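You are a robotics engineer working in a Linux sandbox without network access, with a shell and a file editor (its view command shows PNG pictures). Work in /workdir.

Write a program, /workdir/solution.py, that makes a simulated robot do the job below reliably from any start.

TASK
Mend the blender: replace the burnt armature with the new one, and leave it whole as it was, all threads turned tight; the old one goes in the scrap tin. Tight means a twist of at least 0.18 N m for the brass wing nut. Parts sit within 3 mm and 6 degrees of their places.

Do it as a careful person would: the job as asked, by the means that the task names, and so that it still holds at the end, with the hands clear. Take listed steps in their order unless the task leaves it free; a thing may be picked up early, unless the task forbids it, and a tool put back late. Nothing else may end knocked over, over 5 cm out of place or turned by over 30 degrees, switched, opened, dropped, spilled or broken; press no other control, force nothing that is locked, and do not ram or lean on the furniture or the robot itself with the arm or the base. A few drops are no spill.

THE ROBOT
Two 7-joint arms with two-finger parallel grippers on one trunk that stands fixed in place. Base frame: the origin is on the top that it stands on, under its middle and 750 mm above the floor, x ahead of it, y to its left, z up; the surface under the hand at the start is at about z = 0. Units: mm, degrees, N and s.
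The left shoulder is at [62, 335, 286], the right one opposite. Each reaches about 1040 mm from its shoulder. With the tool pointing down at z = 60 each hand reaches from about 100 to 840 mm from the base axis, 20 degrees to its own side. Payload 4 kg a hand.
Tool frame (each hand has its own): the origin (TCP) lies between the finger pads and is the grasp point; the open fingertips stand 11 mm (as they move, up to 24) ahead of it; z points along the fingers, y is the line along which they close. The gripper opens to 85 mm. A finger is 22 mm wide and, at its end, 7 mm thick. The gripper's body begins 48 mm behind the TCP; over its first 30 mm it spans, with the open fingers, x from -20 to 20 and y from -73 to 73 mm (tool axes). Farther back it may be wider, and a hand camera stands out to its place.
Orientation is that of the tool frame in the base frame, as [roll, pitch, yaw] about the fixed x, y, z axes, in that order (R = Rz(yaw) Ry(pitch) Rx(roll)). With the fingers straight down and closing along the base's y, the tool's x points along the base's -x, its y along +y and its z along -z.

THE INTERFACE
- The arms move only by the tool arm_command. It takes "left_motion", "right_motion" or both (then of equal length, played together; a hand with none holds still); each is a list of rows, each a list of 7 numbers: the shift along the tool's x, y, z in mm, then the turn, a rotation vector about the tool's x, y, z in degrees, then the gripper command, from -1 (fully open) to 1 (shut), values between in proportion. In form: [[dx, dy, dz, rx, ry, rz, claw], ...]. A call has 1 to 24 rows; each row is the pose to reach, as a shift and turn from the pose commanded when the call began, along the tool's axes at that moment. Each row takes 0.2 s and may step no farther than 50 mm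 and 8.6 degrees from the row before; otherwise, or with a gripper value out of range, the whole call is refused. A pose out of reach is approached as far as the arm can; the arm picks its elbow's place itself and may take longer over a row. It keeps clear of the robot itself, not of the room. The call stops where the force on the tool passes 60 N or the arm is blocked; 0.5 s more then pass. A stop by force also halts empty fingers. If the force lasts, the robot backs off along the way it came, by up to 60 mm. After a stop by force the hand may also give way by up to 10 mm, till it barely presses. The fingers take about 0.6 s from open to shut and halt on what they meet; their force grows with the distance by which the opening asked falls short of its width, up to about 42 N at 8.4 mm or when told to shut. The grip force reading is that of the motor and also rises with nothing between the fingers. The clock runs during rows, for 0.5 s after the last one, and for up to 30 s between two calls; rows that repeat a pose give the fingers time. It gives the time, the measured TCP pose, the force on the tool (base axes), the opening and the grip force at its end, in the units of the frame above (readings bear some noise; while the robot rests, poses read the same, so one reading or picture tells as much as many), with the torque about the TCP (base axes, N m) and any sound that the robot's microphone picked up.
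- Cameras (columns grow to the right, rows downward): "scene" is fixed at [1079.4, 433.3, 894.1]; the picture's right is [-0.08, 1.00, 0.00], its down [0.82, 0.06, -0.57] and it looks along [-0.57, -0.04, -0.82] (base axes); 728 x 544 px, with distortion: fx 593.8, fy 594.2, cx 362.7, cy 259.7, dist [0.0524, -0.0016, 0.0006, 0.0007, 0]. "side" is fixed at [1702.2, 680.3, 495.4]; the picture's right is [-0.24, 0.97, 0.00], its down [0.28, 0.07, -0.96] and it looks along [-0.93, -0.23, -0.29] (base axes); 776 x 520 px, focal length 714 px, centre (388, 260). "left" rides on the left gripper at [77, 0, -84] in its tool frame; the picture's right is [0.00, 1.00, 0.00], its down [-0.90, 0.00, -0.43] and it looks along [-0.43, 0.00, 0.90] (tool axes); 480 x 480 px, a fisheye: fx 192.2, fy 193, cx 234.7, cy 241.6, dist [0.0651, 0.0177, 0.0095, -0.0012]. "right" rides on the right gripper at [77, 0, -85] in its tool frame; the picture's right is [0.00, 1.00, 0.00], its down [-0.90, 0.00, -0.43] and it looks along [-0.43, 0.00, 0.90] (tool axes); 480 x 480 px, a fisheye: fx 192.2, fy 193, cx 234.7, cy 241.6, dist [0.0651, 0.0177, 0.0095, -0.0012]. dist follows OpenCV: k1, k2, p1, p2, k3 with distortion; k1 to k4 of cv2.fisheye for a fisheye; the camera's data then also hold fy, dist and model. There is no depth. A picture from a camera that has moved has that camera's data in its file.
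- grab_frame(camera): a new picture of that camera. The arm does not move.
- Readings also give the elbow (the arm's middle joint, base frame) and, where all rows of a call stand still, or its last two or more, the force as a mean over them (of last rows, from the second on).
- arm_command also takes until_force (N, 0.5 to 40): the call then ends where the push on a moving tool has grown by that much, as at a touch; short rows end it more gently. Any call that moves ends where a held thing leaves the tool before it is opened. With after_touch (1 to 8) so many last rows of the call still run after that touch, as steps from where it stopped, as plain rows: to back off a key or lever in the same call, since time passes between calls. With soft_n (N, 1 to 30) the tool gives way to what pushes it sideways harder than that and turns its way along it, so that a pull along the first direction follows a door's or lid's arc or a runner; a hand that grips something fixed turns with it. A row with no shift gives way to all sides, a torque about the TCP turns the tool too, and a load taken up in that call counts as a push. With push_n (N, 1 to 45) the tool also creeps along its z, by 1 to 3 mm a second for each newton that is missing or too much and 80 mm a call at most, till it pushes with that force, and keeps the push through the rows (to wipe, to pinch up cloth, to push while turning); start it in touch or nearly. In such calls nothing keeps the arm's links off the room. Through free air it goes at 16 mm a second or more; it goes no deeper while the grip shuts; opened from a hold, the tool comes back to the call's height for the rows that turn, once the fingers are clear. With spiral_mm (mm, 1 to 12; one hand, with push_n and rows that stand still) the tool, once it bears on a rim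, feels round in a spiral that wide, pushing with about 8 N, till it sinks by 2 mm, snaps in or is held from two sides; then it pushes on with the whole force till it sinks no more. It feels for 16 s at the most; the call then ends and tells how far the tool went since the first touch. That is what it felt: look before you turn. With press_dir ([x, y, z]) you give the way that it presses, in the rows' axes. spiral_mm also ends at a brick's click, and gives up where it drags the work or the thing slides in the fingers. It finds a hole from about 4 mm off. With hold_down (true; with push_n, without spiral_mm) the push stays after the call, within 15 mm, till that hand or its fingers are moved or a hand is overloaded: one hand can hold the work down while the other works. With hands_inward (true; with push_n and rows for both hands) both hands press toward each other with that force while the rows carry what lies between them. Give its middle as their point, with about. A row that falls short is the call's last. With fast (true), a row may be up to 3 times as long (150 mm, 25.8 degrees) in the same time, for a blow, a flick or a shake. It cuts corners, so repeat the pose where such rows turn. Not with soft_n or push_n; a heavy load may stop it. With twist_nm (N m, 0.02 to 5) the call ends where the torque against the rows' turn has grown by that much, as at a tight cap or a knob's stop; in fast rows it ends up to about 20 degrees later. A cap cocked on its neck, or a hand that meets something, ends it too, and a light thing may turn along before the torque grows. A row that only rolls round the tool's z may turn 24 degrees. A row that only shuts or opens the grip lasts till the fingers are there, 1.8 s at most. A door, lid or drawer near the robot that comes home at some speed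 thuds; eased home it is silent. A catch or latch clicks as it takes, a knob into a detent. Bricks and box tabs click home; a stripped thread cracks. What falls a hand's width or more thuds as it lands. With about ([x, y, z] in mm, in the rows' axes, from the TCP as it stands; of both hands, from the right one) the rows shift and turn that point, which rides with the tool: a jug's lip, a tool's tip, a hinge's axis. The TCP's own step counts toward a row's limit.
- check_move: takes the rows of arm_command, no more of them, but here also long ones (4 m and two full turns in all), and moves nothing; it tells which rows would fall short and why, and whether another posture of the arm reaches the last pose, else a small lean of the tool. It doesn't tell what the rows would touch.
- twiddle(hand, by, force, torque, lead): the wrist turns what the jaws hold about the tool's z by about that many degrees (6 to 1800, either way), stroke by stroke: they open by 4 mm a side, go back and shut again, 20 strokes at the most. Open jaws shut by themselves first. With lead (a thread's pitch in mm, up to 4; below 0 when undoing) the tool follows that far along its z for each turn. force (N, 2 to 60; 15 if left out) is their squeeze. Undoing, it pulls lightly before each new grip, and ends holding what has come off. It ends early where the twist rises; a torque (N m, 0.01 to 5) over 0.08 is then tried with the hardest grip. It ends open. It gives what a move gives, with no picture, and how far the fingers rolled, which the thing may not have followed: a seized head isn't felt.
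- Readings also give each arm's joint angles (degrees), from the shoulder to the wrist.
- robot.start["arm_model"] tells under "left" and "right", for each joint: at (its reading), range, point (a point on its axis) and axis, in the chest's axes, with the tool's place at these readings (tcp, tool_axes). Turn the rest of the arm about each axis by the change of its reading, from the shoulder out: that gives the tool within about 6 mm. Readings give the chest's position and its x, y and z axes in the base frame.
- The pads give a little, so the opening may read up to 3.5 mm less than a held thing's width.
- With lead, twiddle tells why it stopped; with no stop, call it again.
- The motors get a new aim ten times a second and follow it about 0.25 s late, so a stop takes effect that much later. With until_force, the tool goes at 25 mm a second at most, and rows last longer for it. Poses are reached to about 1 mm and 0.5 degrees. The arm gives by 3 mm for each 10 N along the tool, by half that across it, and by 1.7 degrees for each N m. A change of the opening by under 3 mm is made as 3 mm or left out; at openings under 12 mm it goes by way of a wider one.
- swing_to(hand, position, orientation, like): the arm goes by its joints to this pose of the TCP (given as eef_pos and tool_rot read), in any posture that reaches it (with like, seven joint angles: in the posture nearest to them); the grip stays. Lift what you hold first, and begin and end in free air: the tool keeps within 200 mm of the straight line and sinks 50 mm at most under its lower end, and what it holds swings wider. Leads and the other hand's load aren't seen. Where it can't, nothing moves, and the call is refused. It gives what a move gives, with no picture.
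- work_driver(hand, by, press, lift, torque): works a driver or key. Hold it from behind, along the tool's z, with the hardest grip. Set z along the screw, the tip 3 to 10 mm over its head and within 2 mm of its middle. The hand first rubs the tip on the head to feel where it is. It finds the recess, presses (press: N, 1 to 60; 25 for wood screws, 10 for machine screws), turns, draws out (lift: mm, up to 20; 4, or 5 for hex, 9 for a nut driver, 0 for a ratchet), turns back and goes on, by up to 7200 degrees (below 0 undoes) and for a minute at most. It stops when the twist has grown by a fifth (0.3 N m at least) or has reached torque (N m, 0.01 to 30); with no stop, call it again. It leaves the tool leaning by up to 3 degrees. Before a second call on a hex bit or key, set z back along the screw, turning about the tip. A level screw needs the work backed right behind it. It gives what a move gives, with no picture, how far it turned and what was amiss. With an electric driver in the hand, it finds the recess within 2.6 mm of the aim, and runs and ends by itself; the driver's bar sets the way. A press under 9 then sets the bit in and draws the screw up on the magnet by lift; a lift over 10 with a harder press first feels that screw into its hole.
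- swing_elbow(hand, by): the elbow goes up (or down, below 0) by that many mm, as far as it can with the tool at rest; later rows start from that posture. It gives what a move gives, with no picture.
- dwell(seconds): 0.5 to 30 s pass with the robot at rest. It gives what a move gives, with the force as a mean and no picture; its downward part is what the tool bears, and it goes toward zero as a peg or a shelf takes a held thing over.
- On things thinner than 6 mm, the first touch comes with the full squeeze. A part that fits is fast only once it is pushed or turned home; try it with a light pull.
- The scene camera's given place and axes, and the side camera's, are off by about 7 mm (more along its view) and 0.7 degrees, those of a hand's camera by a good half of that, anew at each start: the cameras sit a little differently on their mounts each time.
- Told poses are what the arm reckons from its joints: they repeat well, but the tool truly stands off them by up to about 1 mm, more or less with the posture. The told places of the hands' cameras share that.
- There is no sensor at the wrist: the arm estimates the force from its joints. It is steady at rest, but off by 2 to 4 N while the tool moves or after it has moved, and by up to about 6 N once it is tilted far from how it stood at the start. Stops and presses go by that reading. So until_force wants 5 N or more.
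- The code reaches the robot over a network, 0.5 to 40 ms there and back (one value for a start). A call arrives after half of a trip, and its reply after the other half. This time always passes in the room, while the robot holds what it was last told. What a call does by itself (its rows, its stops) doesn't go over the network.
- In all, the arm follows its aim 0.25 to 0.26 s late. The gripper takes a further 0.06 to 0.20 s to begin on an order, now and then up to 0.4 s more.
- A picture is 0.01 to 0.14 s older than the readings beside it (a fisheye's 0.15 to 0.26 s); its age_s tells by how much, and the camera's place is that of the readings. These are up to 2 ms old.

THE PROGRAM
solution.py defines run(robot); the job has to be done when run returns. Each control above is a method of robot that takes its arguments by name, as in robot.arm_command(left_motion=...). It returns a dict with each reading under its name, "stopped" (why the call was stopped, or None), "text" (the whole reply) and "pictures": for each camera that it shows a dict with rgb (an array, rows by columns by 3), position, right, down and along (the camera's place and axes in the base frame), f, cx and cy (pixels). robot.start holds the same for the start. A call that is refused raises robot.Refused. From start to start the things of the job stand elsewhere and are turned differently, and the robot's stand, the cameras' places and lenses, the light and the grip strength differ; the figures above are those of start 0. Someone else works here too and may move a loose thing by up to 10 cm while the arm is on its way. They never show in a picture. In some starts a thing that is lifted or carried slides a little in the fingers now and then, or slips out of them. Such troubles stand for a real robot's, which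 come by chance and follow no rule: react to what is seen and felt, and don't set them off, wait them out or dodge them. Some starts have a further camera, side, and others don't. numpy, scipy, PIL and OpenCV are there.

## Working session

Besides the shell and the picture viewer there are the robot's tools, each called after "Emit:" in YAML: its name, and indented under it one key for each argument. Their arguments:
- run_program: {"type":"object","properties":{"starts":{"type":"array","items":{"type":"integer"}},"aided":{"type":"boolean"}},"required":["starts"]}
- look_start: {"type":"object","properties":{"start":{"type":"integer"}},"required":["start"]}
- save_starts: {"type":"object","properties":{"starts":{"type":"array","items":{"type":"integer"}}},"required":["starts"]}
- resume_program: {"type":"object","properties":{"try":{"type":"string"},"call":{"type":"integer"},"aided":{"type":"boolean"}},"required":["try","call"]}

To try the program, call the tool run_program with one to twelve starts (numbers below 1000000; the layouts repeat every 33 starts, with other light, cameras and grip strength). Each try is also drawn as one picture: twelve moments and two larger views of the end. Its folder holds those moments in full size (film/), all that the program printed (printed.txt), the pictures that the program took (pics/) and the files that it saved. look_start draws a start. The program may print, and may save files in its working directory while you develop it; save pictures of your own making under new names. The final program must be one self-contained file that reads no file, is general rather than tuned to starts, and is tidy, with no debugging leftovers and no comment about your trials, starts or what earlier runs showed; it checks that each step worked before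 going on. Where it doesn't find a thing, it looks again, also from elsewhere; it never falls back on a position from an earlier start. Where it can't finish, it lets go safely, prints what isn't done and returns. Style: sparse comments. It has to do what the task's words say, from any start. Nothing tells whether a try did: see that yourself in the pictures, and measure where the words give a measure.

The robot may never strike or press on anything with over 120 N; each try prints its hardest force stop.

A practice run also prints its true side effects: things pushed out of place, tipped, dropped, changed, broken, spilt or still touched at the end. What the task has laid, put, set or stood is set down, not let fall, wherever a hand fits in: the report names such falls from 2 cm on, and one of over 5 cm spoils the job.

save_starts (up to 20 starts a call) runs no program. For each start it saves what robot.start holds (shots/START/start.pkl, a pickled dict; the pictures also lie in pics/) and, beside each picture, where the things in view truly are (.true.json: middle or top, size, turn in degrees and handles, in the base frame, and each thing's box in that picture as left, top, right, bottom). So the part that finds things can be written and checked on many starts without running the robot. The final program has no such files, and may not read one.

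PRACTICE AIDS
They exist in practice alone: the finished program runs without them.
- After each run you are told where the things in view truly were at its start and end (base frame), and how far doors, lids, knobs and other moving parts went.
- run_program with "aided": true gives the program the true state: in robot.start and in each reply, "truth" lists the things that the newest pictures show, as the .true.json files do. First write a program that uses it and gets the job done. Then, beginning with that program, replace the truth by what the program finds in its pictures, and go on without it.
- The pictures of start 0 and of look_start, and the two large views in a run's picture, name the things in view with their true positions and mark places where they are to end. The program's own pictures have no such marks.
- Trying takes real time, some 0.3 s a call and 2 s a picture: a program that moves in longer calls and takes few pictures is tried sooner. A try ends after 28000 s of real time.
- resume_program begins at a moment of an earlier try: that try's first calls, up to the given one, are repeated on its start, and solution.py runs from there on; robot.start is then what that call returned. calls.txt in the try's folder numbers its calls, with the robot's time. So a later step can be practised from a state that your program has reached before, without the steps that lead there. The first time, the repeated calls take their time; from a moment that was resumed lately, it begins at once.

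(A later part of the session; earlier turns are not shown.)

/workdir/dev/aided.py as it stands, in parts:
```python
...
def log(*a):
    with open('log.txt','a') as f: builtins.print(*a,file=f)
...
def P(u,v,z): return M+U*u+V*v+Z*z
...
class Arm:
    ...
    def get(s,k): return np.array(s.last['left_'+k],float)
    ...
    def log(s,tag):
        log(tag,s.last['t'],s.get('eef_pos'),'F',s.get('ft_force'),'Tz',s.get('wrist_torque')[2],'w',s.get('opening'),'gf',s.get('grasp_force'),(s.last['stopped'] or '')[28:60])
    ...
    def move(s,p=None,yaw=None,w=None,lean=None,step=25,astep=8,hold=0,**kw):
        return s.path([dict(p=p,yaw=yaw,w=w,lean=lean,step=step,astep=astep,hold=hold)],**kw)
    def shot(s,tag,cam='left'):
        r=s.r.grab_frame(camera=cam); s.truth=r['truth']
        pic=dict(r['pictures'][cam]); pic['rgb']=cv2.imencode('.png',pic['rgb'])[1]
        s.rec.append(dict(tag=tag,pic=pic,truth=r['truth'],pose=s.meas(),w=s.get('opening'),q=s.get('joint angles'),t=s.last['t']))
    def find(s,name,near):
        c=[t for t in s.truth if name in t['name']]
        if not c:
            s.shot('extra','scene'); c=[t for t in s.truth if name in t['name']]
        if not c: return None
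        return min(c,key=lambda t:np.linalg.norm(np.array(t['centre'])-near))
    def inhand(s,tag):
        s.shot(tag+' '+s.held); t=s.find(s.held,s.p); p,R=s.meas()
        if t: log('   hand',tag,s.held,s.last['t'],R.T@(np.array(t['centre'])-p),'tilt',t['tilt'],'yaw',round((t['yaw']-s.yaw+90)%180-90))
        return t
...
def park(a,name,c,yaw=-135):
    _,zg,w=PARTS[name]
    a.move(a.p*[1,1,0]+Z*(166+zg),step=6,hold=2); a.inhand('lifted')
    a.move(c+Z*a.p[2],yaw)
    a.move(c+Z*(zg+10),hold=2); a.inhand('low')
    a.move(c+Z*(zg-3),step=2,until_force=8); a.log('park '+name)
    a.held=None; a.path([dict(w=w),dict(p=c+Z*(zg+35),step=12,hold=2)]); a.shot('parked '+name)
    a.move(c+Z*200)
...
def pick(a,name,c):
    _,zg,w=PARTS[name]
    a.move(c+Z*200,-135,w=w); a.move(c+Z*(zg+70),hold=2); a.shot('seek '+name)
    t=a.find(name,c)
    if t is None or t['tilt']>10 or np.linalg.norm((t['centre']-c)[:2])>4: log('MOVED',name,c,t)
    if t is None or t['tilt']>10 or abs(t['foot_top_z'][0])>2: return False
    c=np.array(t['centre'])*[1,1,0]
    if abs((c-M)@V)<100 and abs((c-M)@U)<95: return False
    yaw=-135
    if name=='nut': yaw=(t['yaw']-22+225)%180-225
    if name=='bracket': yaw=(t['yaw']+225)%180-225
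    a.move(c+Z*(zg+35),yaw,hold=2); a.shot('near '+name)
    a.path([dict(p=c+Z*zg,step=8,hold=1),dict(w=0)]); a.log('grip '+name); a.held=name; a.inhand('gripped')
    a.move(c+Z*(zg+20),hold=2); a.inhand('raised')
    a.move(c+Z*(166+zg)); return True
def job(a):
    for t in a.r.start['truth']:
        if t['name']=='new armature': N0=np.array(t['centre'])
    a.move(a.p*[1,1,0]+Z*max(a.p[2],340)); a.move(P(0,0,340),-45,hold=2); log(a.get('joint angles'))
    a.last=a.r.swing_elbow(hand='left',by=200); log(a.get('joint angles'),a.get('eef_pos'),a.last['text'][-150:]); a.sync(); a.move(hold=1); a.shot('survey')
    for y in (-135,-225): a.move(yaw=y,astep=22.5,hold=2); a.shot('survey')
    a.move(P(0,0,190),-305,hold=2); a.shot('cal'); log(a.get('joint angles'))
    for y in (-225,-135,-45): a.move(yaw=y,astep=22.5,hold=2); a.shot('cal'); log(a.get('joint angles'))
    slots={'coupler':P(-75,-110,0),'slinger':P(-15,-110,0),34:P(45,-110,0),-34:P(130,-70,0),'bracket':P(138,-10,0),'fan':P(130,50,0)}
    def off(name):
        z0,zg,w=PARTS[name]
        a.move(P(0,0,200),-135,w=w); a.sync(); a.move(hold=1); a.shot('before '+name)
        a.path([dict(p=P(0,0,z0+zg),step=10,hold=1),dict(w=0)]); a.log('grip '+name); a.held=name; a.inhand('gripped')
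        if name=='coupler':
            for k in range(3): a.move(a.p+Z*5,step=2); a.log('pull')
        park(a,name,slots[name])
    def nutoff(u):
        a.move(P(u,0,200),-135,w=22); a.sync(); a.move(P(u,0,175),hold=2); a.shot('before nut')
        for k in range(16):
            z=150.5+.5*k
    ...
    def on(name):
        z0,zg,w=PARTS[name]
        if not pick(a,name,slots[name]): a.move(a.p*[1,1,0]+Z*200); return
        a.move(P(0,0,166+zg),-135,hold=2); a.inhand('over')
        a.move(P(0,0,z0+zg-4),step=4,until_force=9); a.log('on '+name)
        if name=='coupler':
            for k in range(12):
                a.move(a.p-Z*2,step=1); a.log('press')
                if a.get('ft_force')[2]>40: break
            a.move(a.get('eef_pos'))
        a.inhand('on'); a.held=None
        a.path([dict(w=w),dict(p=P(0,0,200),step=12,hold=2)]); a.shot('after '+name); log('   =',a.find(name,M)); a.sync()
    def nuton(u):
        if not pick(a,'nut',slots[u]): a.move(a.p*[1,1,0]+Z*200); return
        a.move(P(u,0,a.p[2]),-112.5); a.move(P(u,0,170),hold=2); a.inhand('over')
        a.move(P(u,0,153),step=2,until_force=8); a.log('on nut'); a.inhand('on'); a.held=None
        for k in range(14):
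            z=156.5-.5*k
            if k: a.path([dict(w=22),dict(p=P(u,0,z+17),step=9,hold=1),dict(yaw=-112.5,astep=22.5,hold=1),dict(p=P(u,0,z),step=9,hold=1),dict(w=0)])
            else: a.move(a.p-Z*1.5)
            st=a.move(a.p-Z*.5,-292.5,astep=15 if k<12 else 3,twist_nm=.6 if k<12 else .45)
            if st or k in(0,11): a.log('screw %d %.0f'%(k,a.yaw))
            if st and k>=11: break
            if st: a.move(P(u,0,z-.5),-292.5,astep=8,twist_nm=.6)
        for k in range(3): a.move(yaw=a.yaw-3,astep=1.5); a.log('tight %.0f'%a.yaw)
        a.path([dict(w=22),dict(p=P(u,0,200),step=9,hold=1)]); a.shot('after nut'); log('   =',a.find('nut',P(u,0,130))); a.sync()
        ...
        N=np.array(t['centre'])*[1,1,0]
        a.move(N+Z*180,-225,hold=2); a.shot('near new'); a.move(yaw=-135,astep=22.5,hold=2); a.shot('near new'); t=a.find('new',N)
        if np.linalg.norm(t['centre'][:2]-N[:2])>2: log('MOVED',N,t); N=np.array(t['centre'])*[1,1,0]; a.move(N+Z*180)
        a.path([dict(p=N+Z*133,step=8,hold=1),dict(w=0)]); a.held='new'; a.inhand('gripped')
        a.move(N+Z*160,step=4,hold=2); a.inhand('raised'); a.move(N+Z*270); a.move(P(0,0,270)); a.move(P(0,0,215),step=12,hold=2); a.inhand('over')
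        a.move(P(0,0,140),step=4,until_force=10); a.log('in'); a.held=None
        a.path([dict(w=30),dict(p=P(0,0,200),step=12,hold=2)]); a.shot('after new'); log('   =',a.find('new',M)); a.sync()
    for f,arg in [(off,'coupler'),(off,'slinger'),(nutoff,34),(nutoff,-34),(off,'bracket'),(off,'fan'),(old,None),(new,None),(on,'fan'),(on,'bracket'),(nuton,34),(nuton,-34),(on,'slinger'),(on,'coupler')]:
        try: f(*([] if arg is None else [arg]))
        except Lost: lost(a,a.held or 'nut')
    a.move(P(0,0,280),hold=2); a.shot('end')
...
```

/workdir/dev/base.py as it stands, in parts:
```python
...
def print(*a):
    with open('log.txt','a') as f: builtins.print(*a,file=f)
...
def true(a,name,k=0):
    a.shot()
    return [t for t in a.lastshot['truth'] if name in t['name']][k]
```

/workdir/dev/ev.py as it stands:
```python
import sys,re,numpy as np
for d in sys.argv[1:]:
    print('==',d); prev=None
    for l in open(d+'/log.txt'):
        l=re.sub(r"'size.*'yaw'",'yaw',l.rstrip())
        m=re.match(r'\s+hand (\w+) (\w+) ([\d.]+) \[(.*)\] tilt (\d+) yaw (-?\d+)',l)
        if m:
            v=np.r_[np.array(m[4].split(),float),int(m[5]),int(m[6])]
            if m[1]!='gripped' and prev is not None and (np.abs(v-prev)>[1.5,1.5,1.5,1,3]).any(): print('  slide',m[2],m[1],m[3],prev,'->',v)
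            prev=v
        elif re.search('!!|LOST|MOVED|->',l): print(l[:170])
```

```bash
cd /workdir; python3 -c "
import pickle
rec,calls=pickle.load(open('runs/012_start1/rec.pkl','rb'))
for c in calls:
    if 432<c['t']<448: print(c['t'],c['left_eef_pos'],[(t['centre'],t['yaw'],t['tilt']) for t in c['truth'] if 'nut' in t['name']])
for c in rec:
    if 432<c['t']<448: print(c['tag'],c['t'],c['pose'][0],[(t['centre'],t['yaw'],t['tilt']) for t in c['truth'] if 'nut' in t['name']])
for c in calls:
    if 28<c['t']<42: print(c['t'],c['left_eef_pos'],[(t['centre'],t['yaw'],t['tilt']) for t in c['truth'] if 'coup' in t['name']])
"
python3 - <<'EOF'
import json,numpy as np,pickle
M=np.array([595,494]);U=np.array([1,1])/2**.5;V=np.array([-1,1])/2**.5
o=[]
for s in range(33):
    T={}
    for c in ['scene','left','right','side']:
        for t in json.load(open(f'/workdir/shots/{s}/pics/000_{c}.true.json'))['things']: T.setdefault(t['name'],t)
    n=np.array(T['new armature']['centre'][:2])-M
    r=f"{s}: N({n@U:.0f},{n@V:.0f})"
    if 'blender leaflet' in T:
        l=np.array(T['blender leaflet']['centre'][:2])-M; r+=f" L({l@U:.0f},{l@V:.0f},{T['blender leaflet']['yaw']-45:.0f})"
    o.append(r)
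print('; '.join(o))
EOF
```

```text
433.4 [595.5, 494.2, 139.8] [([737.0, 537.0, 8.0], 46.0, 0), ([706.0, 449.0, 8.0], 47.0, 0)]
436.5 [595.3, 494.0, 200.3] [([737.0, 537.0, 8.0], 46.0, 0), ([706.0, 449.0, 8.0], 47.0, 0)]
439.7 [704.2, 448.5, 200.5] [([737.0, 537.0, 8.0], 46.0, 0), ([706.0, 449.0, 8.0], 47.0, 0)]
442.4 [704.5, 448.6, 97.0] [([737.0, 537.0, 8.0], 46.0, 0), ([706.0, 449.0, 8.0], 47.0, 0)]
443.9 [706.7, 448.9, 61.1] [([737.0, 537.0, 8.0], 46.0, 0), ([785.0, 465.0, 8.0], 68.0, 0)]
446.4 [706.1, 449.5, 27.4] [([737.0, 537.0, 8.0], 46.0, 0), ([785.0, 465.0, 8.0], 68.0, 0)]
447.6 [706.2, 449.1, 46.6] [([737.0, 537.0, 8.0], 46.0, 0), ([785.0, 465.0, 8.0], 68.0, 0)]
on bracket 433.4 [595.5 494.2 139.8] [([737.0, 537.0, 8.0], 46.0, 0), ([706.0, 449.0, 8.0], 47.0, 0)]
after bracket 436.5 [595.3 494.  200.3] [([737.0, 537.0, 8.0], 46.0, 0), ([706.0, 449.0, 8.0], 47.0, 0)]
seek nut 442.4 [704.5 448.6  97. ] [([737.0, 537.0, 8.0], 46.0, 0), ([706.0, 449.0, 8.0], 47.0, 0)]
near nut 443.9 [706.7 448.9  61.1] [([737.0, 537.0, 8.0], 46.0, 0), ([785.0, 465.0, 8.0], 68.0, 0)]
gripped nut 446.4 [706.1 449.5  27.4] [([737.0, 537.0, 8.0], 46.0, 0), ([785.0, 465.0, 8.0], 68.0, 0)]
30.0 [595.0, 494.0, 169.7] [([595.0, 494.0, 155.0], 45.0, 0)]
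31.2 [594.6, 494.0, 171.4] [([594.0, 494.0, 157.0], 45.0, 0)]
32.3 [594.7, 493.8, 173.6] [([594.0, 494.0, 159.0], 45.0, 0)]
33.5 [595.9, 494.4, 188.7] [([596.0, 494.0, 175.0], 45.0, 0)]
34.8 [595.1, 494.4, 191.9] [([595.0, 494.0, 178.0], 45.0, 0)]
36.6 [620.1, 363.7, 192.2] [([620.0, 363.0, 178.0], 45.0, 0)]
38.9 [619.6, 362.9, 35.9] [([619.0, 363.0, 22.0], 45.0, 0)]
40.9 [620.2, 363.3, 26.3] [([620.0, 363.0, 12.0], 45.0, 0)]
0: N(-270,-37) L(-70,303,-8); 1: N(-277,109) L(38,290,-3); 2: N(-179,-115) L(107,327,13); 3: N(-241,11) L(76,315,-1); 4: N(-250,-52); 5: N(-273,45) L(52,279,1); 6: N(-199,-14) L(-82,239,14); 7: N(-248,-12) L(33,257,4); 8: N(-215,48) L(76,273,-20); 9: N(-264,-71) L(52,236,10); 10: N(-265,-90) L(86,319,7); 11: N(-218,38) L(18,250,4); 12: N(-215,25) L(25,253,-15); 13: N(-262,-77) L(22,336,10); 14: N(-231,31) L(66,354,-11); 15: N(-248,28) L(-65,232,0); 16: N(-265,-90) L(104,227,-14); 17: N(-156,-110) L(-21,255,-11); 18: N(-230,-107) L(-16,266,5); 19: N(-254,-32) L(26,325,8); 20: N(-236,-127) L(-63,302,21); 21: N(-236,28) L(28,203,-3); 22: N(-204,-42) L(23,301,-20); 23: N(-165,-118) L(-5,316,-2); 24: N(-256,123) L(73,214,2); 25: N(-196,-60); 26: N(-165,-106) L(-40,267,-9); 27: N(-258,57) L(-57,293,-1); 28: N(-254,-78) L(-59,314,12); 29: N(-203,5) L(19,226,5); 30: N(-201,23) L(11,226,6); 31: N(-208,-1) L(99,221,-3); 32: N(-184,-34) L(13,277,9)
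```

```bash
cd /workdir; python3 - <<'EOF'
s=open('dev/aided.py').read()
s=s.replace("'slinger':P(-15,-110,0),34:P(45,-110,0),-34:P(130,-70,0),'bracket':P(138,-10,0),'fan':P(130,50,0)","'slinger':P(-30,-110,0),34:P(12,-110,0),-34:P(54,-110,0),'bracket':P(130,5,0),'fan':P(125,65,0)")
s=s.replace("""a.shot('near '+name)
""","""a.shot('near '+name)
    t=a.find(name,c)
    if t is None: return False
    if np.linalg.norm((t['centre']-c)[:2])>2:
        log('MOVED late',name,c,t); a.move(a.p*[1,1,0]+Z*200,-135,hold=2); a.shot('moved '+name)
        c=np.array(t['centre'])*[1,1,0]
        if np.linalg.norm(c[:2]-[60,330])>690: return False
        return pick(a,name,c)
""")
s=s.replace("""a.move(P(0,0,z0+zg-4),step=4,until_force=9); a.log('on '+name)
""","""for k in range(3):
            a.move(P(0,0,z0+zg-4),step=4,until_force=9); a.log('on '+name)
            if a.get('eef_pos')[2]<z0+zg+2 or name=='coupler': break
            a.move(a.p-Z*3,step=1.5)
""")
s=s.replace("""for k in range(12):
                a.move(a.p-Z*2,step=1); a.log('press')
                if a.get('ft_force')[2]>40: break""","""for k in range(12):
                a.move(a.p-Z*4,step=1); a.log('press')
                if a.get('ft_force')[2]>42: break""")
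s=s.replace("""a.log('on nut'); a.inhand('on'); a.held=None""","""a.log('on nut')
        if a.get('eef_pos')[2]>158: a.move(P(u,0,154),step=1.5); a.log('on nut 2')
        a.inhand('on'); a.held=None
        if a.get('eef_pos')[2]>160: a.held='nut'; park(a,'nut',slots[u],-112.5); return""")
s=s.replace("else: a.move(a.p-Z*1.5)","else: a.move(P(u,0,a.get('eef_pos')[2]-3))")
s=s.replace("""        try: f(*""","""        t=[t for t in a.last['truth'] if 'frame' in t['name']]
        if t and np.linalg.norm(t[0]['centre'][:2]-M[:2])>1.2: log('MOVED frame',t); M[:2]=t[0]['centre'][:2]
        try: f(*""")
open('dev/aided.py','w').write(s)
EOF
cp dev/aided.py solution.py
```

```text
(no output)
```

Emit:
run_program:
  starts: [3,4,5,6,7,8,9,10,11,12,13,14]
  aided: true

```text
start 3: the program ran to its end; ended at 734 s after 369 calls; force stops 0; side effects: none; picture: runs/013_start3/film.png
truly, at the start (base frame, mm): new armature middle [417.0, 331.0, 78.0], turned 9.0 degrees; cream cooling fan middle [595.0, 494.0, 106.0], turned 45.0 degrees; top bracket middle [595.0, 494.0, 108.0], turned 45.0 degrees; red water slinger middle [595.0, 494.0, 138.0], turned 45.0 degrees; black jar coupler middle [595.0, 494.0, 155.0], turned 45.0 degrees; brass wing nut middle [571.0, 470.0, 132.0], turned 45.0 degrees; brass wing nut middle [619.0, 518.0, 132.0], turned 45.0 degrees; burnt armature middle [595.0, 494.0, 90.0], turned 45.0 degrees; mixer tray top [771.0, 657.0, 4.0], turned 45.0 degrees; blender leaflet middle [426.0, 771.0, 133.0], turned 44.0 degrees; blender motor frame middle [595.0, 494.0, 69.0], turned 45.0 degrees; wooden armature block middle [417.0, 331.0, 12.0], turned 9.0 degrees
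truly, at the end (base frame, mm): new armature middle [596.0, 495.0, 90.0], turned 11.0 degrees; cream cooling fan middle [596.0, 495.0, 106.0], turned 45.0 degrees; top bracket middle [595.0, 495.0, 108.0], turned 45.0 degrees; red water slinger middle [595.0, 495.0, 138.0], turned 21.0 degrees; black jar coupler middle [596.0, 495.0, 155.0], turned 45.0 degrees; brass wing nut middle [571.0, 470.0, 132.0], turned 46.0 degrees; brass wing nut middle [619.0, 518.0, 132.0], turned 56.0 degrees; burnt armature middle [749.0, 658.0, 52.0], turned 67.0 degrees; mixer tray top [766.0, 658.0, 4.0], turned 43.0 degrees; blender motor frame middle [595.0, 494.0, 69.0], turned 45.0 degrees; scrap tin middle [766.0, 658.0, 40.0], turned 43.0 degrees; wooden armature block middle [417.0, 331.0, 12.0], turned 9.0 degrees; blender leaflet middle [426.0, 771.0, 133.0], turned 44.0 degrees

start 4: the program ran to its end; ended at 736 s after 369 calls; force stops 0; side effects: none; picture: runs/013_start4/film.png
truly, at the start (base frame, mm): new armature middle [455.0, 280.0, 78.0], turned 85.0 degrees; cream cooling fan middle [595.0, 494.0, 106.0], turned 45.0 degrees; top bracket middle [595.0, 494.0, 108.0], turned 45.0 degrees; red water slinger middle [595.0, 494.0, 138.0], turned 45.0 degrees; black jar coupler middle [595.0, 494.0, 155.0], turned 45.0 degrees; brass wing nut middle [571.0, 470.0, 132.0], turned 45.0 degrees; brass wing nut middle [619.0, 518.0, 132.0], turned 45.0 degrees; burnt armature middle [595.0, 494.0, 90.0], turned 45.0 degrees; mixer tray top [771.0, 657.0, 4.0], turned 45.0 degrees; wooden armature block middle [455.0, 280.0, 12.0], turned 85.0 degrees
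truly, at the end (base frame, mm): new armature middle [595.0, 494.0, 90.0], turned 84.0 degrees; cream cooling fan middle [595.0, 494.0, 106.0], turned 45.0 degrees; top bracket middle [596.0, 494.0, 108.0], turned 45.0 degrees; red water slinger middle [595.0, 494.0, 138.0], turned 45.0 degrees; black jar coupler middle [595.0, 494.0, 155.0], turned 45.0 degrees; brass wing nut middle [571.0, 470.0, 132.0], turned 51.0 degrees; brass wing nut middle [619.0, 518.0, 132.0], turned 55.0 degrees; burnt armature middle [749.0, 657.0, 54.0], turned 80.0 degrees; mixer tray top [771.0, 657.0, 4.0], turned 45.0 degrees; blender motor frame middle [595.0, 494.0, 69.0], turned 45.0 degrees; blender leaflet middle [525.0, 721.0, 133.0], turned 37.0 degrees; scrap tin middle [771.0, 657.0, 40.0], turned 45.0 degrees; wooden armature block middle [455.0, 280.0, 12.0], turned 85.0 degrees

start 5: the program ran to its end; ended at 732 s after 369 calls; force stops 0; side effects: none; picture: runs/013_start5/film.png
truly, at the start (base frame, mm): new armature middle [370.0, 333.0, 78.0], turned 63.0 degrees; cream cooling fan middle [595.0, 494.0, 106.0], turned 45.0 degrees; top bracket middle [595.0, 494.0, 108.0], turned 45.0 degrees; red water slinger middle [595.0, 494.0, 138.0], turned 45.0 degrees; black jar coupler middle [595.0, 494.0, 155.0], turned 45.0 degrees; brass wing nut middle [571.0, 470.0, 132.0], turned 45.0 degrees; brass wing nut middle [619.0, 518.0, 132.0], turned 45.0 degrees; burnt armature middle [595.0, 494.0, 90.0], turned 45.0 degrees; mixer tray top [771.0, 657.0, 4.0], turned 45.0 degrees; blender leaflet middle [434.0, 728.0, 133.0], turned 46.0 degrees; blender motor frame middle [595.0, 494.0, 69.0], turned 45.0 degrees; wooden armature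 block middle [370.0, 333.0, 12.0], turned 63.0 degrees
truly, at the end (base frame, mm): new armature middle [595.0, 494.0, 90.0], turned 63.0 degrees; cream cooling fan middle [595.0, 495.0, 106.0], turned 45.0 degrees; top bracket middle [595.0, 494.0, 108.0], turned 45.0 degrees; red water slinger middle [595.0, 494.0, 138.0], turned 45.0 degrees; black jar coupler middle [596.0, 495.0, 155.0], turned 45.0 degrees; brass wing nut middle [571.0, 470.0, 132.0], turned 66.0 degrees; brass wing nut middle [619.0, 518.0, 132.0], turned 73.0 degrees; burnt armature middle [749.0, 656.0, 54.0], turned 53.0 degrees; mixer tray top [770.0, 656.0, 4.0], turned 46.0 degrees; blender motor frame middle [595.0, 494.0, 69.0], turned 45.0 degrees; blender leaflet middle [434.0, 728.0, 133.0], turned 46.0 degrees; scrap tin middle [770.0, 656.0, 40.0], turned 46.0 degrees; wooden armature block middle [369.0, 333.0, 12.0], turned 63.0 degrees

start 6: the program ran to its end; ended at 727 s after 367 calls; force stops 0; side effects: none; picture: runs/013_start6/film.png
truly, at the start (base frame, mm): new armature middle [464.0, 343.0, 78.0], turned 74.0 degrees; cream cooling fan middle [595.0, 494.0, 106.0], turned 45.0 degrees; top bracket middle [595.0, 494.0, 108.0], turned 45.0 degrees; red water slinger middle [595.0, 494.0, 138.0], turned 45.0 degrees; black jar coupler middle [595.0, 494.0, 155.0], turned 45.0 degrees; brass wing nut middle [571.0, 470.0, 132.0], turned 45.0 degrees; brass wing nut middle [619.0, 518.0, 132.0], turned 45.0 degrees; burnt armature middle [595.0, 494.0, 90.0], turned 45.0 degrees; mixer tray top [771.0, 657.0, 4.0], turned 45.0 degrees; blender leaflet middle [368.0, 605.0, 133.0], turned 59.0 degrees; blender motor frame middle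 [595.0, 494.0, 69.0], turned 45.0 degrees; wooden armature block middle [464.0, 343.0, 12.0], turned 74.0 degrees
truly, at the end (base frame, mm): new armature middle [595.0, 495.0, 90.0], turned 75.0 degrees; cream cooling fan middle [595.0, 495.0, 106.0], turned 45.0 degrees; top bracket middle [595.0, 495.0, 108.0], turned 45.0 degrees; red water slinger middle [595.0, 495.0, 138.0], turned 45.0 degrees; black jar coupler middle [595.0, 495.0, 155.0], turned 45.0 degrees; brass wing nut middle [571.0, 470.0, 132.0], turned 53.0 degrees; brass wing nut middle [619.0, 518.0, 132.0], turned 50.0 degrees; burnt armature middle [751.0, 659.0, 52.0], turned 56.0 degrees; mixer tray top [767.0, 658.0, 4.0], turned 44.0 degrees; blender motor frame middle [595.0, 494.0, 69.0], turned 45.0 degrees; blender leaflet middle [368.0, 605.0, 133.0], turned 59.0 degrees; wooden armature block middle [464.0, 343.0, 12.0], turned 74.0 degrees; scrap tin middle [767.0, 658.0, 40.0], turned 44.0 degrees

start 7: the program ran to its end; ended at 747 s after 376 calls; force stops 0; side effects: none; picture: runs/013_start7/film.png
truly, at the start (base frame, mm): new armature middle [428.0, 310.0, 78.0], turned 58.0 degrees; cream cooling fan middle [595.0, 494.0, 106.0], turned 45.0 degrees; top bracket middle [595.0, 494.0, 108.0], turned 45.0 degrees; red water slinger middle [595.0, 494.0, 138.0], turned 45.0 degrees; black jar coupler middle [595.0, 494.0, 155.0], turned 45.0 degrees; brass wing nut middle [571.0, 470.0, 132.0], turned 45.0 degrees; brass wing nut middle [619.0, 518.0, 132.0], turned 45.0 degrees; burnt armature middle [595.0, 494.0, 90.0], turned 45.0 degrees; mixer tray top [771.0, 657.0, 4.0], turned 45.0 degrees; blender leaflet middle [437.0,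 699.0, 133.0], turned 49.0 degrees; blender motor frame middle [595.0, 494.0, 69.0], turned 45.0 degrees; wooden armature block middle [428.0, 310.0, 12.0], turned 58.0 degrees
truly, at the end (base frame, mm): new armature middle [596.0, 494.0, 90.0], turned 58.0 degrees; cream cooling fan middle [596.0, 494.0, 106.0], turned 45.0 degrees; top bracket middle [595.0, 494.0, 108.0], turned 45.0 degrees; red water slinger middle [595.0, 494.0, 138.0], turned 45.0 degrees; black jar coupler middle [596.0, 494.0, 155.0], turned 45.0 degrees; brass wing nut middle [571.0, 470.0, 132.0], turned 54.0 degrees; brass wing nut middle [619.0, 518.0, 132.0], turned 53.0 degrees; burnt armature middle [752.0, 660.0, 51.0], turned 78.0 degrees; mixer tray top [767.0, 658.0, 4.0], turned 44.0 degrees; blender motor frame middle [595.0, 494.0, 69.0], turned 45.0 degrees; blender leaflet middle [437.0, 699.0, 133.0], turned 49.0 degrees; scrap tin middle [767.0, 658.0, 40.0], turned 44.0 degrees; wooden armature block middle [428.0, 310.0, 12.0], turned 58.0 degrees

start 8: the program ran to its end; ended at 745 s after 369 calls; force stops 0; side effects: none; picture: runs/013_start8/film.png
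truly, at the start (base frame, mm): new armature middle [409.0, 376.0, 78.0], turned 58.0 degrees; cream cooling fan middle [595.0, 494.0, 106.0], turned 45.0 degrees; top bracket middle [595.0, 494.0, 108.0], turned 45.0 degrees; red water slinger middle [595.0, 494.0, 138.0], turned 45.0 degrees; black jar coupler middle [595.0, 494.0, 155.0], turned 45.0 degrees; brass wing nut middle [571.0, 470.0, 132.0], turned 45.0 degrees; brass wing nut middle [619.0, 518.0, 132.0], turned 45.0 degrees; burnt armature middle [595.0, 494.0, 90.0], turned 45.0 degrees; mixer tray top [771.0, 657.0, 4.0], turned 45.0 degrees; blender leaflet middle [456.0, 741.0, 133.0], turned 25.0 degrees; blender motor frame middle [595.0, 494.0, 69.0], turned 45.0 degrees; wooden armature block middle [409.0, 376.0, 12.0], turned 58.0 degrees; scrap tin middle [771.0, 657.0, 40.0], turned 45.0 degrees
truly, at the end (base frame, mm): new armature middle [595.0, 495.0, 90.0], turned 58.0 degrees; cream cooling fan middle [595.0, 494.0, 106.0], turned 48.0 degrees; top bracket middle [595.0, 494.0, 108.0], turned 45.0 degrees; red water slinger middle [595.0, 494.0, 138.0], turned 45.0 degrees; black jar coupler middle [595.0, 495.0, 155.0], turned 45.0 degrees; brass wing nut middle [571.0, 470.0, 132.0], turned 51.0 degrees; brass wing nut middle [619.0, 518.0, 132.0], turned 61.0 degrees; burnt armature middle [749.0, 659.0, 52.0], turned 52.0 degrees; mixer tray top [767.0, 658.0, 4.0], turned 44.0 degrees; blender motor frame middle [595.0, 494.0, 69.0], turned 45.0 degrees; blender leaflet middle [456.0, 741.0, 133.0], turned 25.0 degrees; scrap tin middle [767.0, 658.0, 40.0], turned 44.0 degrees; wooden armature block middle [409.0, 376.0, 12.0], turned 58.0 degrees

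start 9: the program ran to its end; ended at 743 s after 369 calls; force stops 0; side effects: none; picture: runs/013_start9/film.png
truly, at the start (base frame, mm): new armature middle [459.0, 257.0, 78.0], turned 31.0 degrees; cream cooling fan middle [595.0, 494.0, 106.0], turned 45.0 degrees; top bracket middle [595.0, 494.0, 108.0], turned 45.0 degrees; red water slinger middle [595.0, 494.0, 138.0], turned 45.0 degrees; black jar coupler middle [595.0, 494.0, 155.0], turned 45.0 degrees; brass wing nut middle [571.0, 470.0, 132.0], turned 45.0 degrees; brass wing nut middle [619.0, 518.0, 132.0], turned 45.0 degrees; burnt armature middle [595.0, 494.0, 90.0], turned 45.0 degrees; mixer tray top [771.0, 657.0, 4.0], turned 45.0 degrees; blender leaflet middle [465.0, 698.0, 133.0], turned 55.0 degrees; blender motor frame middle [595.0, 494.0, 69.0], turned 45.0 degrees; wooden armature block middle [459.0, 257.0, 12.0], turned 31.0 degrees
truly, at the end (base frame, mm): new armature middle [596.0, 494.0, 90.0], turned 31.0 degrees; cream cooling fan middle [595.0, 494.0, 106.0], turned 46.0 degrees; top bracket middle [596.0, 493.0, 108.0], turned 45.0 degrees; red water slinger middle [596.0, 494.0, 138.0], turned 42.0 degrees; black jar coupler middle [596.0, 494.0, 155.0], turned 45.0 degrees; brass wing nut middle [571.0, 470.0, 132.0], turned 60.0 degrees; brass wing nut middle [619.0, 518.0, 132.0], turned 66.0 degrees; burnt armature middle [747.0, 659.0, 53.0], turned 57.0 degrees; mixer tray top [767.0, 658.0, 4.0], turned 44.0 degrees; blender motor frame middle [595.0, 494.0, 69.0], turned 45.0 degrees; blender leaflet middle [465.0, 698.0, 133.0], turned 55.0 degrees; scrap tin middle [767.0, 658.0, 40.0], turned 44.0 degrees; wooden armature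 block middle [458.0, 257.0, 12.0], turned 31.0 degrees

start 10: the program ran to its end; ended at 738 s after 369 calls; force stops 0; side effects: none; picture: runs/013_start10/film.png
truly, at the start (base frame, mm): new armature middle [471.0, 243.0, 78.0], turned 60.0 degrees; cream cooling fan middle [595.0, 494.0, 106.0], turned 45.0 degrees; top bracket middle [595.0, 494.0, 108.0], turned 45.0 degrees; red water slinger middle [595.0, 494.0, 138.0], turned 45.0 degrees; black jar coupler middle [595.0, 494.0, 155.0], turned 45.0 degrees; brass wing nut middle [571.0, 470.0, 132.0], turned 45.0 degrees; brass wing nut middle [619.0, 518.0, 132.0], turned 45.0 degrees; burnt armature middle [595.0, 494.0, 90.0], turned 45.0 degrees; mixer tray top [771.0, 657.0, 4.0], turned 45.0 degrees; wooden armature block middle [471.0, 243.0, 12.0], turned 60.0 degrees; blender motor frame middle [595.0, 494.0, 69.0], turned 45.0 degrees; blender leaflet middle [430.0, 780.0, 133.0], turned 52.0 degrees
truly, at the end (base frame, mm): new armature middle [595.0, 495.0, 90.0], turned 59.0 degrees; cream cooling fan middle [594.0, 495.0, 106.0], turned 45.0 degrees; top bracket middle [595.0, 495.0, 108.0], turned 45.0 degrees; red water slinger middle [595.0, 494.0, 138.0], turned 45.0 degrees; black jar coupler middle [595.0, 495.0, 155.0], turned 45.0 degrees; brass wing nut middle [571.0, 471.0, 132.0], turned 54.0 degrees; brass wing nut middle [619.0, 519.0, 132.0], turned 66.0 degrees; burnt armature middle [748.0, 658.0, 55.0], turned 67.0 degrees; mixer tray top [771.0, 657.0, 4.0], turned 45.0 degrees; blender motor frame middle [595.0, 495.0, 69.0], turned 45.0 degrees; scrap tin middle [771.0, 657.0, 40.0], turned 45.0 degrees; wooden armature block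 middle [471.0, 243.0, 12.0], turned 60.0 degrees; blender leaflet middle [430.0, 780.0, 133.0], turned 52.0 degrees

start 11: the program ran to its end; ended at 741 s after 369 calls; force stops 0; side effects: none; picture: runs/013_start11/film.png
truly, at the start (base frame, mm): new armature middle [414.0, 367.0, 78.0], turned 25.0 degrees; cream cooling fan middle [595.0, 494.0, 106.0], turned 45.0 degrees; top bracket middle [595.0, 494.0, 108.0], turned 45.0 degrees; red water slinger middle [595.0, 494.0, 138.0], turned 45.0 degrees; black jar coupler middle [595.0, 494.0, 155.0], turned 45.0 degrees; brass wing nut middle [571.0, 470.0, 132.0], turned 45.0 degrees; brass wing nut middle [619.0, 518.0, 132.0], turned 45.0 degrees; burnt armature middle [595.0, 494.0, 90.0], turned 45.0 degrees; mixer tray top [771.0, 657.0, 4.0], turned 45.0 degrees; blender leaflet middle [431.0, 683.0, 133.0], turned 49.0 degrees; wooden armature block middle [414.0, 367.0, 12.0], turned 25.0 degrees; blender motor frame middle [595.0, 494.0, 69.0], turned 45.0 degrees
truly, at the end (base frame, mm): new armature middle [596.0, 494.0, 90.0], turned 25.0 degrees; cream cooling fan middle [596.0, 494.0, 106.0], turned 46.0 degrees; top bracket middle [596.0, 494.0, 108.0], turned 45.0 degrees; red water slinger middle [596.0, 494.0, 138.0], turned 45.0 degrees; black jar coupler middle [596.0, 494.0, 155.0], turned 45.0 degrees; brass wing nut middle [571.0, 470.0, 132.0], turned 50.0 degrees; brass wing nut middle [619.0, 518.0, 132.0], turned 51.0 degrees; burnt armature middle [748.0, 655.0, 51.0], turned 43.0 degrees; mixer tray top [764.0, 656.0, 4.0], turned 45.0 degrees; blender motor frame middle [595.0, 494.0, 69.0], turned 45.0 degrees; blender leaflet middle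 [431.0, 683.0, 133.0], turned 49.0 degrees; scrap tin middle [764.0, 656.0, 40.0], turned 45.0 degrees; wooden armature block middle [414.0, 367.0, 12.0], turned 25.0 degrees

start 12: the program ran to its end; ended at 747 s after 369 calls; force stops 0; side effects: none; picture: runs/013_start12/film.png
truly, at the start (base frame, mm): new armature middle [425.0, 360.0, 78.0], turned 69.0 degrees; cream cooling fan middle [595.0, 494.0, 106.0], turned 45.0 degrees; top bracket middle [595.0, 494.0, 108.0], turned 45.0 degrees; red water slinger middle [595.0, 494.0, 138.0], turned 45.0 degrees; black jar coupler middle [595.0, 494.0, 155.0], turned 45.0 degrees; brass wing nut middle [571.0, 470.0, 132.0], turned 45.0 degrees; brass wing nut middle [619.0, 518.0, 132.0], turned 45.0 degrees; burnt armature middle [595.0, 494.0, 90.0], turned 45.0 degrees; mixer tray top [771.0, 657.0, 4.0], turned 45.0 degrees; blender leaflet middle [434.0, 691.0, 133.0], turned 30.0 degrees; blender motor frame middle [595.0, 494.0, 69.0], turned 45.0 degrees; wooden armature block middle [425.0, 360.0, 12.0], turned 69.0 degrees
truly, at the end (base frame, mm): new armature middle [596.0, 494.0, 90.0], turned 69.0 degrees; cream cooling fan middle [596.0, 494.0, 106.0], turned 45.0 degrees; top bracket middle [595.0, 494.0, 108.0], turned 45.0 degrees; red water slinger middle [596.0, 494.0, 138.0], turned 43.0 degrees; black jar coupler middle [596.0, 494.0, 155.0], turned 45.0 degrees; brass wing nut middle [571.0, 470.0, 132.0], turned 49.0 degrees; brass wing nut middle [619.0, 518.0, 132.0], turned 58.0 degrees; burnt armature middle [749.0, 656.0, 54.0], turned 83.0 degrees; mixer tray top [770.0, 656.0, 4.0], turned 46.0 degrees; blender motor frame middle [595.0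, 494.0, 69.0], turned 45.0 degrees; blender leaflet middle [434.0, 691.0, 133.0], turned 30.0 degrees; scrap tin middle [770.0, 656.0, 40.0], turned 46.0 degrees; wooden armature block middle [425.0, 360.0, 12.0], turned 69.0 degrees

start 13: the program ran to its end; ended at 731 s after 369 calls; force stops 0; side effects: none; picture: runs/013_start13/film.png
truly, at the start (base frame, mm): new armature middle [464.0, 254.0, 78.0], turned 15.0 degrees; cream cooling fan middle [595.0, 494.0, 106.0], turned 45.0 degrees; top bracket middle [595.0, 494.0, 108.0], turned 45.0 degrees; red water slinger middle [595.0, 494.0, 138.0], turned 45.0 degrees; black jar coupler middle [595.0, 494.0, 155.0], turned 45.0 degrees; brass wing nut middle [571.0, 470.0, 132.0], turned 45.0 degrees; brass wing nut middle [619.0, 518.0, 132.0], turned 45.0 degrees; burnt armature middle [595.0, 494.0, 90.0], turned 45.0 degrees; mixer tray top [771.0, 657.0, 4.0], turned 45.0 degrees; blender leaflet middle [373.0, 747.0, 133.0], turned 55.0 degrees; wooden armature block middle [464.0, 254.0, 12.0], turned 15.0 degrees; blender motor frame middle [595.0, 494.0, 69.0], turned 45.0 degrees
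truly, at the end (base frame, mm): new armature middle [595.0, 494.0, 90.0], turned 15.0 degrees; cream cooling fan middle [595.0, 494.0, 106.0], turned 45.0 degrees; top bracket middle [595.0, 494.0, 108.0], turned 45.0 degrees; red water slinger middle [595.0, 494.0, 138.0], turned 45.0 degrees; black jar coupler middle [595.0, 495.0, 155.0], turned 45.0 degrees; brass wing nut middle [570.0, 470.0, 132.0], turned 60.0 degrees; brass wing nut middle [619.0, 518.0, 132.0], turned 51.0 degrees; burnt armature middle [750.0, 660.0, 52.0], turned 74.0 degrees; mixer tray top [767.0, 658.0, 4.0], turned 44.0 degrees; blender motor frame middle [594.0, 494.0, 69.0], turned 45.0 degrees; scrap tin middle [767.0, 658.0, 40.0], turned 44.0 degrees; wooden armature block middle [464.0, 254.0, 12.0], turned 15.0 degrees; blender leaflet middle [373.0, 747.0, 133.0], turned 55.0 degrees

start 14: the program ran to its end; ended at 739 s after 369 calls; force stops 0; side effects: none; picture: runs/013_start14/film.png
truly, at the start (base frame, mm): new armature middle [410.0, 353.0, 78.0], turned 47.0 degrees; cream cooling fan middle [595.0, 494.0, 106.0], turned 45.0 degrees; top bracket middle [595.0, 494.0, 108.0], turned 45.0 degrees; red water slinger middle [595.0, 494.0, 138.0], turned 45.0 degrees; black jar coupler middle [595.0, 494.0, 155.0], turned 45.0 degrees; brass wing nut middle [571.0, 470.0, 132.0], turned 45.0 degrees; brass wing nut middle [619.0, 518.0, 132.0], turned 45.0 degrees; burnt armature middle [595.0, 494.0, 90.0], turned 45.0 degrees; mixer tray top [771.0, 657.0, 4.0], turned 45.0 degrees; wooden armature block middle [410.0, 353.0, 12.0], turned 47.0 degrees; blender motor frame middle [595.0, 494.0, 69.0], turned 45.0 degrees; blender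 leaflet middle [391.0, 791.0, 133.0], turned 34.0 degrees
truly, at the end (base frame, mm): new armature middle [595.0, 494.0, 90.0], turned 47.0 degrees; cream cooling fan middle [595.0, 495.0, 106.0], turned 44.0 degrees; top bracket middle [595.0, 494.0, 108.0], turned 45.0 degrees; red water slinger middle [595.0, 494.0, 138.0], turned 45.0 degrees; black jar coupler middle [596.0, 494.0, 155.0], turned 45.0 degrees; brass wing nut middle [571.0, 470.0, 132.0], turned 55.0 degrees; brass wing nut middle [619.0, 518.0, 132.0], turned 53.0 degrees; burnt armature middle [748.0, 658.0, 53.0], turned 57.0 degrees; mixer tray top [768.0, 657.0, 4.0], turned 44.0 degrees; blender motor frame middle [595.0, 494.0, 69.0], turned 45.0 degrees; scrap tin middle [768.0, 657.0, 40.0], turned 44.0 degrees; wooden armature block middle [410.0, 353.0, 12.0], turned 47.0 degrees; blender leaflet middle [391.0, 791.0, 133.0], turned 34.0 degrees
```

```bash
cd /workdir; python3 dev/ev.py runs/013_start* | grep -v "slide burnt tin"; df -h /workdir | tail -1
```

```text
== runs/013_start10
  slide coupler on 732.7 [-0.5 -0.7 15.3  0.   0. ] -> [-2.2 -0.5 -3.   1.   0. ]
== runs/013_start11
  slide coupler on 736.4 [ 0.9  0.6 14.4  0.   0. ] -> [-1.9  0.5 -2.4  1.   0. ]
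== runs/013_start12
  slide coupler on 742.1 [ 1.   0.5 14.3  0.   0. ] -> [-2.5  0.4 -1.   1.   0. ]
== runs/013_start13
  slide coupler on 725.3 [ 0.1 -1.1 14.7  0.   0. ] -> [-2.  -0.4 -4.5  1.   0. ]
== runs/013_start14
  slide coupler on 733.8 [-0.2  0.1 14.3  0.   0. ] -> [-2.6  0.7  1.7  1.   0. ]
== runs/013_start3
  slide slinger low 55.1 [ 0.8 -0.3 19.8  1.   0. ] -> [  0.6  -0.5  19.5   0.  -25. ]
  slide coupler on 728.8 [ 0.9  0.1 14.8  0.   0. ] -> [-2.  -0.3 -3.1  1.   0. ]
== runs/013_start4
  slide coupler on 730.9 [ 0.6  0.2 14.4  0.   0. ] -> [-1.1  0.3 -7.3  1.   0. ]
== runs/013_start5
  slide coupler on 727.6 [-0.3  0.3 15.1  0.   0. ] -> [-2.4 -0.6 -5.9  1.   0. ]
== runs/013_start6
MOVED nut [681.3 424.7   0. ] {'name': 'brass wing nut', 'centre': [697.0, 398.0, 8.0], yaw: 51.0, 'tilt': 0, 'foot_top_z': [0.0, 16.0]}
  slide coupler on 722.4 [ 0.1 -0.  14.7  0.   0. ] -> [-1.  -0.3  8.9  1.   0. ]
== runs/013_start7
MOVED late nut [712. 454.   0.] {'name': 'brass wing nut', 'centre': [703.0, 381.0, 8.0], yaw: 34.0, 'tilt': 0, 'foot_top_z': [0.0, 16.0]}
  slide coupler on 741.3 [-0.   0.2 14.   0.   0. ] -> [-3.2  0.3 -5.   1.   0. ]
== runs/013_start8
  slide coupler on 740.1 [-0.4 -0.8 15.1  0.   0. ] -> [-2.5 -0.8 -6.4  1.   0. ]
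== runs/013_start9
  slide coupler on 738.2 [ 0.4 -0.1 14.9  0.   0. ] -> [-1.8  0.1 -2.4  1.   0. ]
/dev/vda        252G  2.7G   79G   4% /
```

```bash
cd /workdir
python3 - <<'EOF'
import re,glob,numpy as np
for d in sorted(glob.glob('runs/013_start*')):
    L=open(d+'/log.txt').read().split('\n')
    def rows(tag):
        o=[]
        for l in L:
            if l.startswith(tag):
                m=re.search(r'\[(.*?)\] F \[(.*?)\] Tz (\S+) w (\S+) gf (\S+)',l)
                o.append(np.r_[np.array(m[1].split(),float),np.array(m[2].split(),float),float(m[3]),float(m[4]),float(m[5])])
        return np.array(o)
    pr=rows('press'); pu=rows('pull')
    print(d[-7:],'gf',pr[0,8],'pull',pu[:,5].min(),'press',' '.join(f'{r[2]:.0f}/{r[5]:.0f}' for r in pr))
    print('     on:',[ (k,list(rows('on '+k)[:,2].round(0).astype(int).tolist())) for k in ['fan','bracket','nut','slinger']],'Tz',rows('tight')[:,6], [l.split()[1:3] for l in L if l.startswith('screw') and 'torque' in l])
EOF
```

```text
start10 gf 38.9 pull -10.1 press 178/6 177/11 175/14 171/14 170/20 170/26 170/31 167/34 165/36 159/33 152/28 152/35
     on: [('fan', [130]), ('bracket', [140]), ('nut', [156, 156]), ('slinger', [158])] Tz [0.21 0.14 0.36 0.44 0.41 0.63] [['12', '-128'], ['12', '-142']]
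start11 gf 27.9 pull -14.6 press 181/8 181/13 176/13 176/19 173/22 170/22 170/29 168/31 165/33 160/32 158/33 152/33
     on: [('fan', [131]), ('bracket', [141]), ('nut', [156, 156]), ('slinger', [158])] Tz [0.48 0.52 0.54 0.45 0.47 0.43] [['12', '-145'], ['12', '-146']]
start12 gf 36.0 pull -11.9 press 181/6 181/13 179/10 175/16 173/20 170/20 170/27 167/28 166/33 160/30 160/36 154/32
     on: [('fan', [130]), ('bracket', [139]), ('nut', [156, 156]), ('slinger', [158])] Tz [0.57 0.56 0.78 0.66 0.62 0.79] [['12', '-137'], ['12', '-146']]
start13 gf 34.8 pull -8.8 press 177/6 176/11 174/15 170/14 169/21 169/27 169/34 168/37 164/38 160/36 155/34 150/32
     on: [('fan', [130]), ('bracket', [139]), ('nut', [156, 156]), ('slinger', [158])] Tz [0.38 0.51 0.61 0.32 0.32 0.27] [['12', '-146'], ['12', '-135']]
start14 gf 36.4 pull -15.4 press 181/7 179/10 178/14 177/18 173/21 170/22 170/29 170/35 169/39 165/39 160/38 157/38
     on: [('fan', [130]), ('bracket', [141]), ('nut', [156, 156]), ('slinger', [158])] Tz [0.28 0.38 0.53 0.27 0.45 0.55] [['12', '-143'], ['12', '-140']]
_start3 gf 32.3 pull -17.1 press 181/8 181/13 181/19 175/16 174/22 170/22 170/27 170/33 164/31 160/30 157/32 152/29
     on: [('fan', [130]), ('bracket', [140]), ('nut', [156, 157]), ('slinger', [158])] Tz [0.39 0.45 0.5  0.45 0.6  0.45] [['12', '-140'], ['12', '-150']]
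_start4 gf 32.7 pull -9.6 press 173/-0 173/6 170/6 170/14 170/20 170/27 167/29 163/28 159/29 154/27 148/25 148/30
     on: [('fan', [130]), ('bracket', [140]), ('nut', [156, 156]), ('slinger', [158])] Tz [0.34 0.41 0.58 0.5  0.64 0.64] [['12', '-140'], ['12', '-145']]
_start5 gf 33.9 pull -14.9 press 178/4 178/9 178/15 176/20 172/21 170/23 170/29 167/31 162/29 158/29 154/27 149/27
     on: [('fan', [130]), ('bracket', [140]), ('nut', [156, 156]), ('slinger', [158])] Tz [0.19 0.22 0.34 0.14 0.34 0.51] [['12', '-121'], ['12', '-128']]
_start6 gf 40.0 pull -6.1 press 174/3 174/10 170/10 170/16 170/23 170/30 170/36 168/39 165/38 165/44
     on: [('fan', [131]), ('bracket', [140]), ('nut', [156, 156]), ('slinger', [158])] Tz [0.67 0.55 0.64 0.64 0.63 0.64] [['12', '-145'], ['12', '-142']]
_start7 gf 31.8 pull -13.6 press 177/3 177/11 176/15 172/16 169/17 169/23 169/29 168/34 164/32 159/35 156/35 150/29
     on: [('fan', [130]), ('bracket', [140]), ('nut', [156, 156]), ('slinger', [159])] Tz [0.44 0.56 0.39 0.49 0.55 0.49] [['12', '-143'], ['12', '-141']]
_start8 gf 30.1 pull -11.5 press 174/4 174/9 172/12 170/16 170/22 169/28 168/31 165/34 161/34 156/31 151/32 150/34
     on: [('fan', [131]), ('bracket', [140]), ('nut', [157, 156]), ('slinger', [158])] Tz [0.59 0.48 0.47 0.37 0.45 0.63] [['12', '-134'], ['12', '-146']]
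_start9 gf 31.0 pull -6.4 press 182/8 181/15 175/11 174/14 171/16 171/22 171/28 169/32 166/32 160/31 158/32 152/31
     on: [('fan', [130]), ('bracket', [140]), ('nut', [156, 156]), ('slinger', [158])] Tz [0.5  0.46 0.35 0.62 0.53 0.5 ] [['12', '-129'], ['12', '-135']]
```

```bash
cd /workdir; cat > dev/data.py <<'EOF'
import pickle,glob,cv2,numpy as np
np.set_printoptions(suppress=True,precision=2,linewidth=200)
def load(d):
    rec,calls=pickle.load(open(d+'/rec.pkl','rb'))
    for r in rec:
        if r['pic']['rgb'].ndim<3: r['pic']['rgb']=cv2.imdecode(r['pic']['rgb'],1)
    return rec
def runs(pat='01[23]'): return sorted(glob.glob(f'/workdir/runs/{pat}_start*'),key=lambda d:int(d.split('start')[-1]))
def tile(ims,cols,name):
    h=max(i.shape[0] for i in ims); w=max(i.shape[1] for i in ims)
    m=np.zeros((h*((len(ims)+cols-1)//cols),w*cols,3),np.uint8)
    for k,i in enumerate(ims):
        if i.ndim==2: i=np.dstack([i]*3)
        m[k//cols*h:k//cols*h+i.shape[0],k%cols*w:k%cols*w+i.shape[1]]=np.clip(i,0,255)
    cv2.imwrite('/workdir/pics/'+name,m[...,::-1])
EOF
cd dev; python3 -c "
from data import *
ims=[]
for d in runs():
    r=[x for x in load(d) if x['tag']=='empty'][0]
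    ims.append(r['pic']['rgb'][90:350,90:380])
tile(ims,5,'a.png')
"
```

```text
(no output)
```

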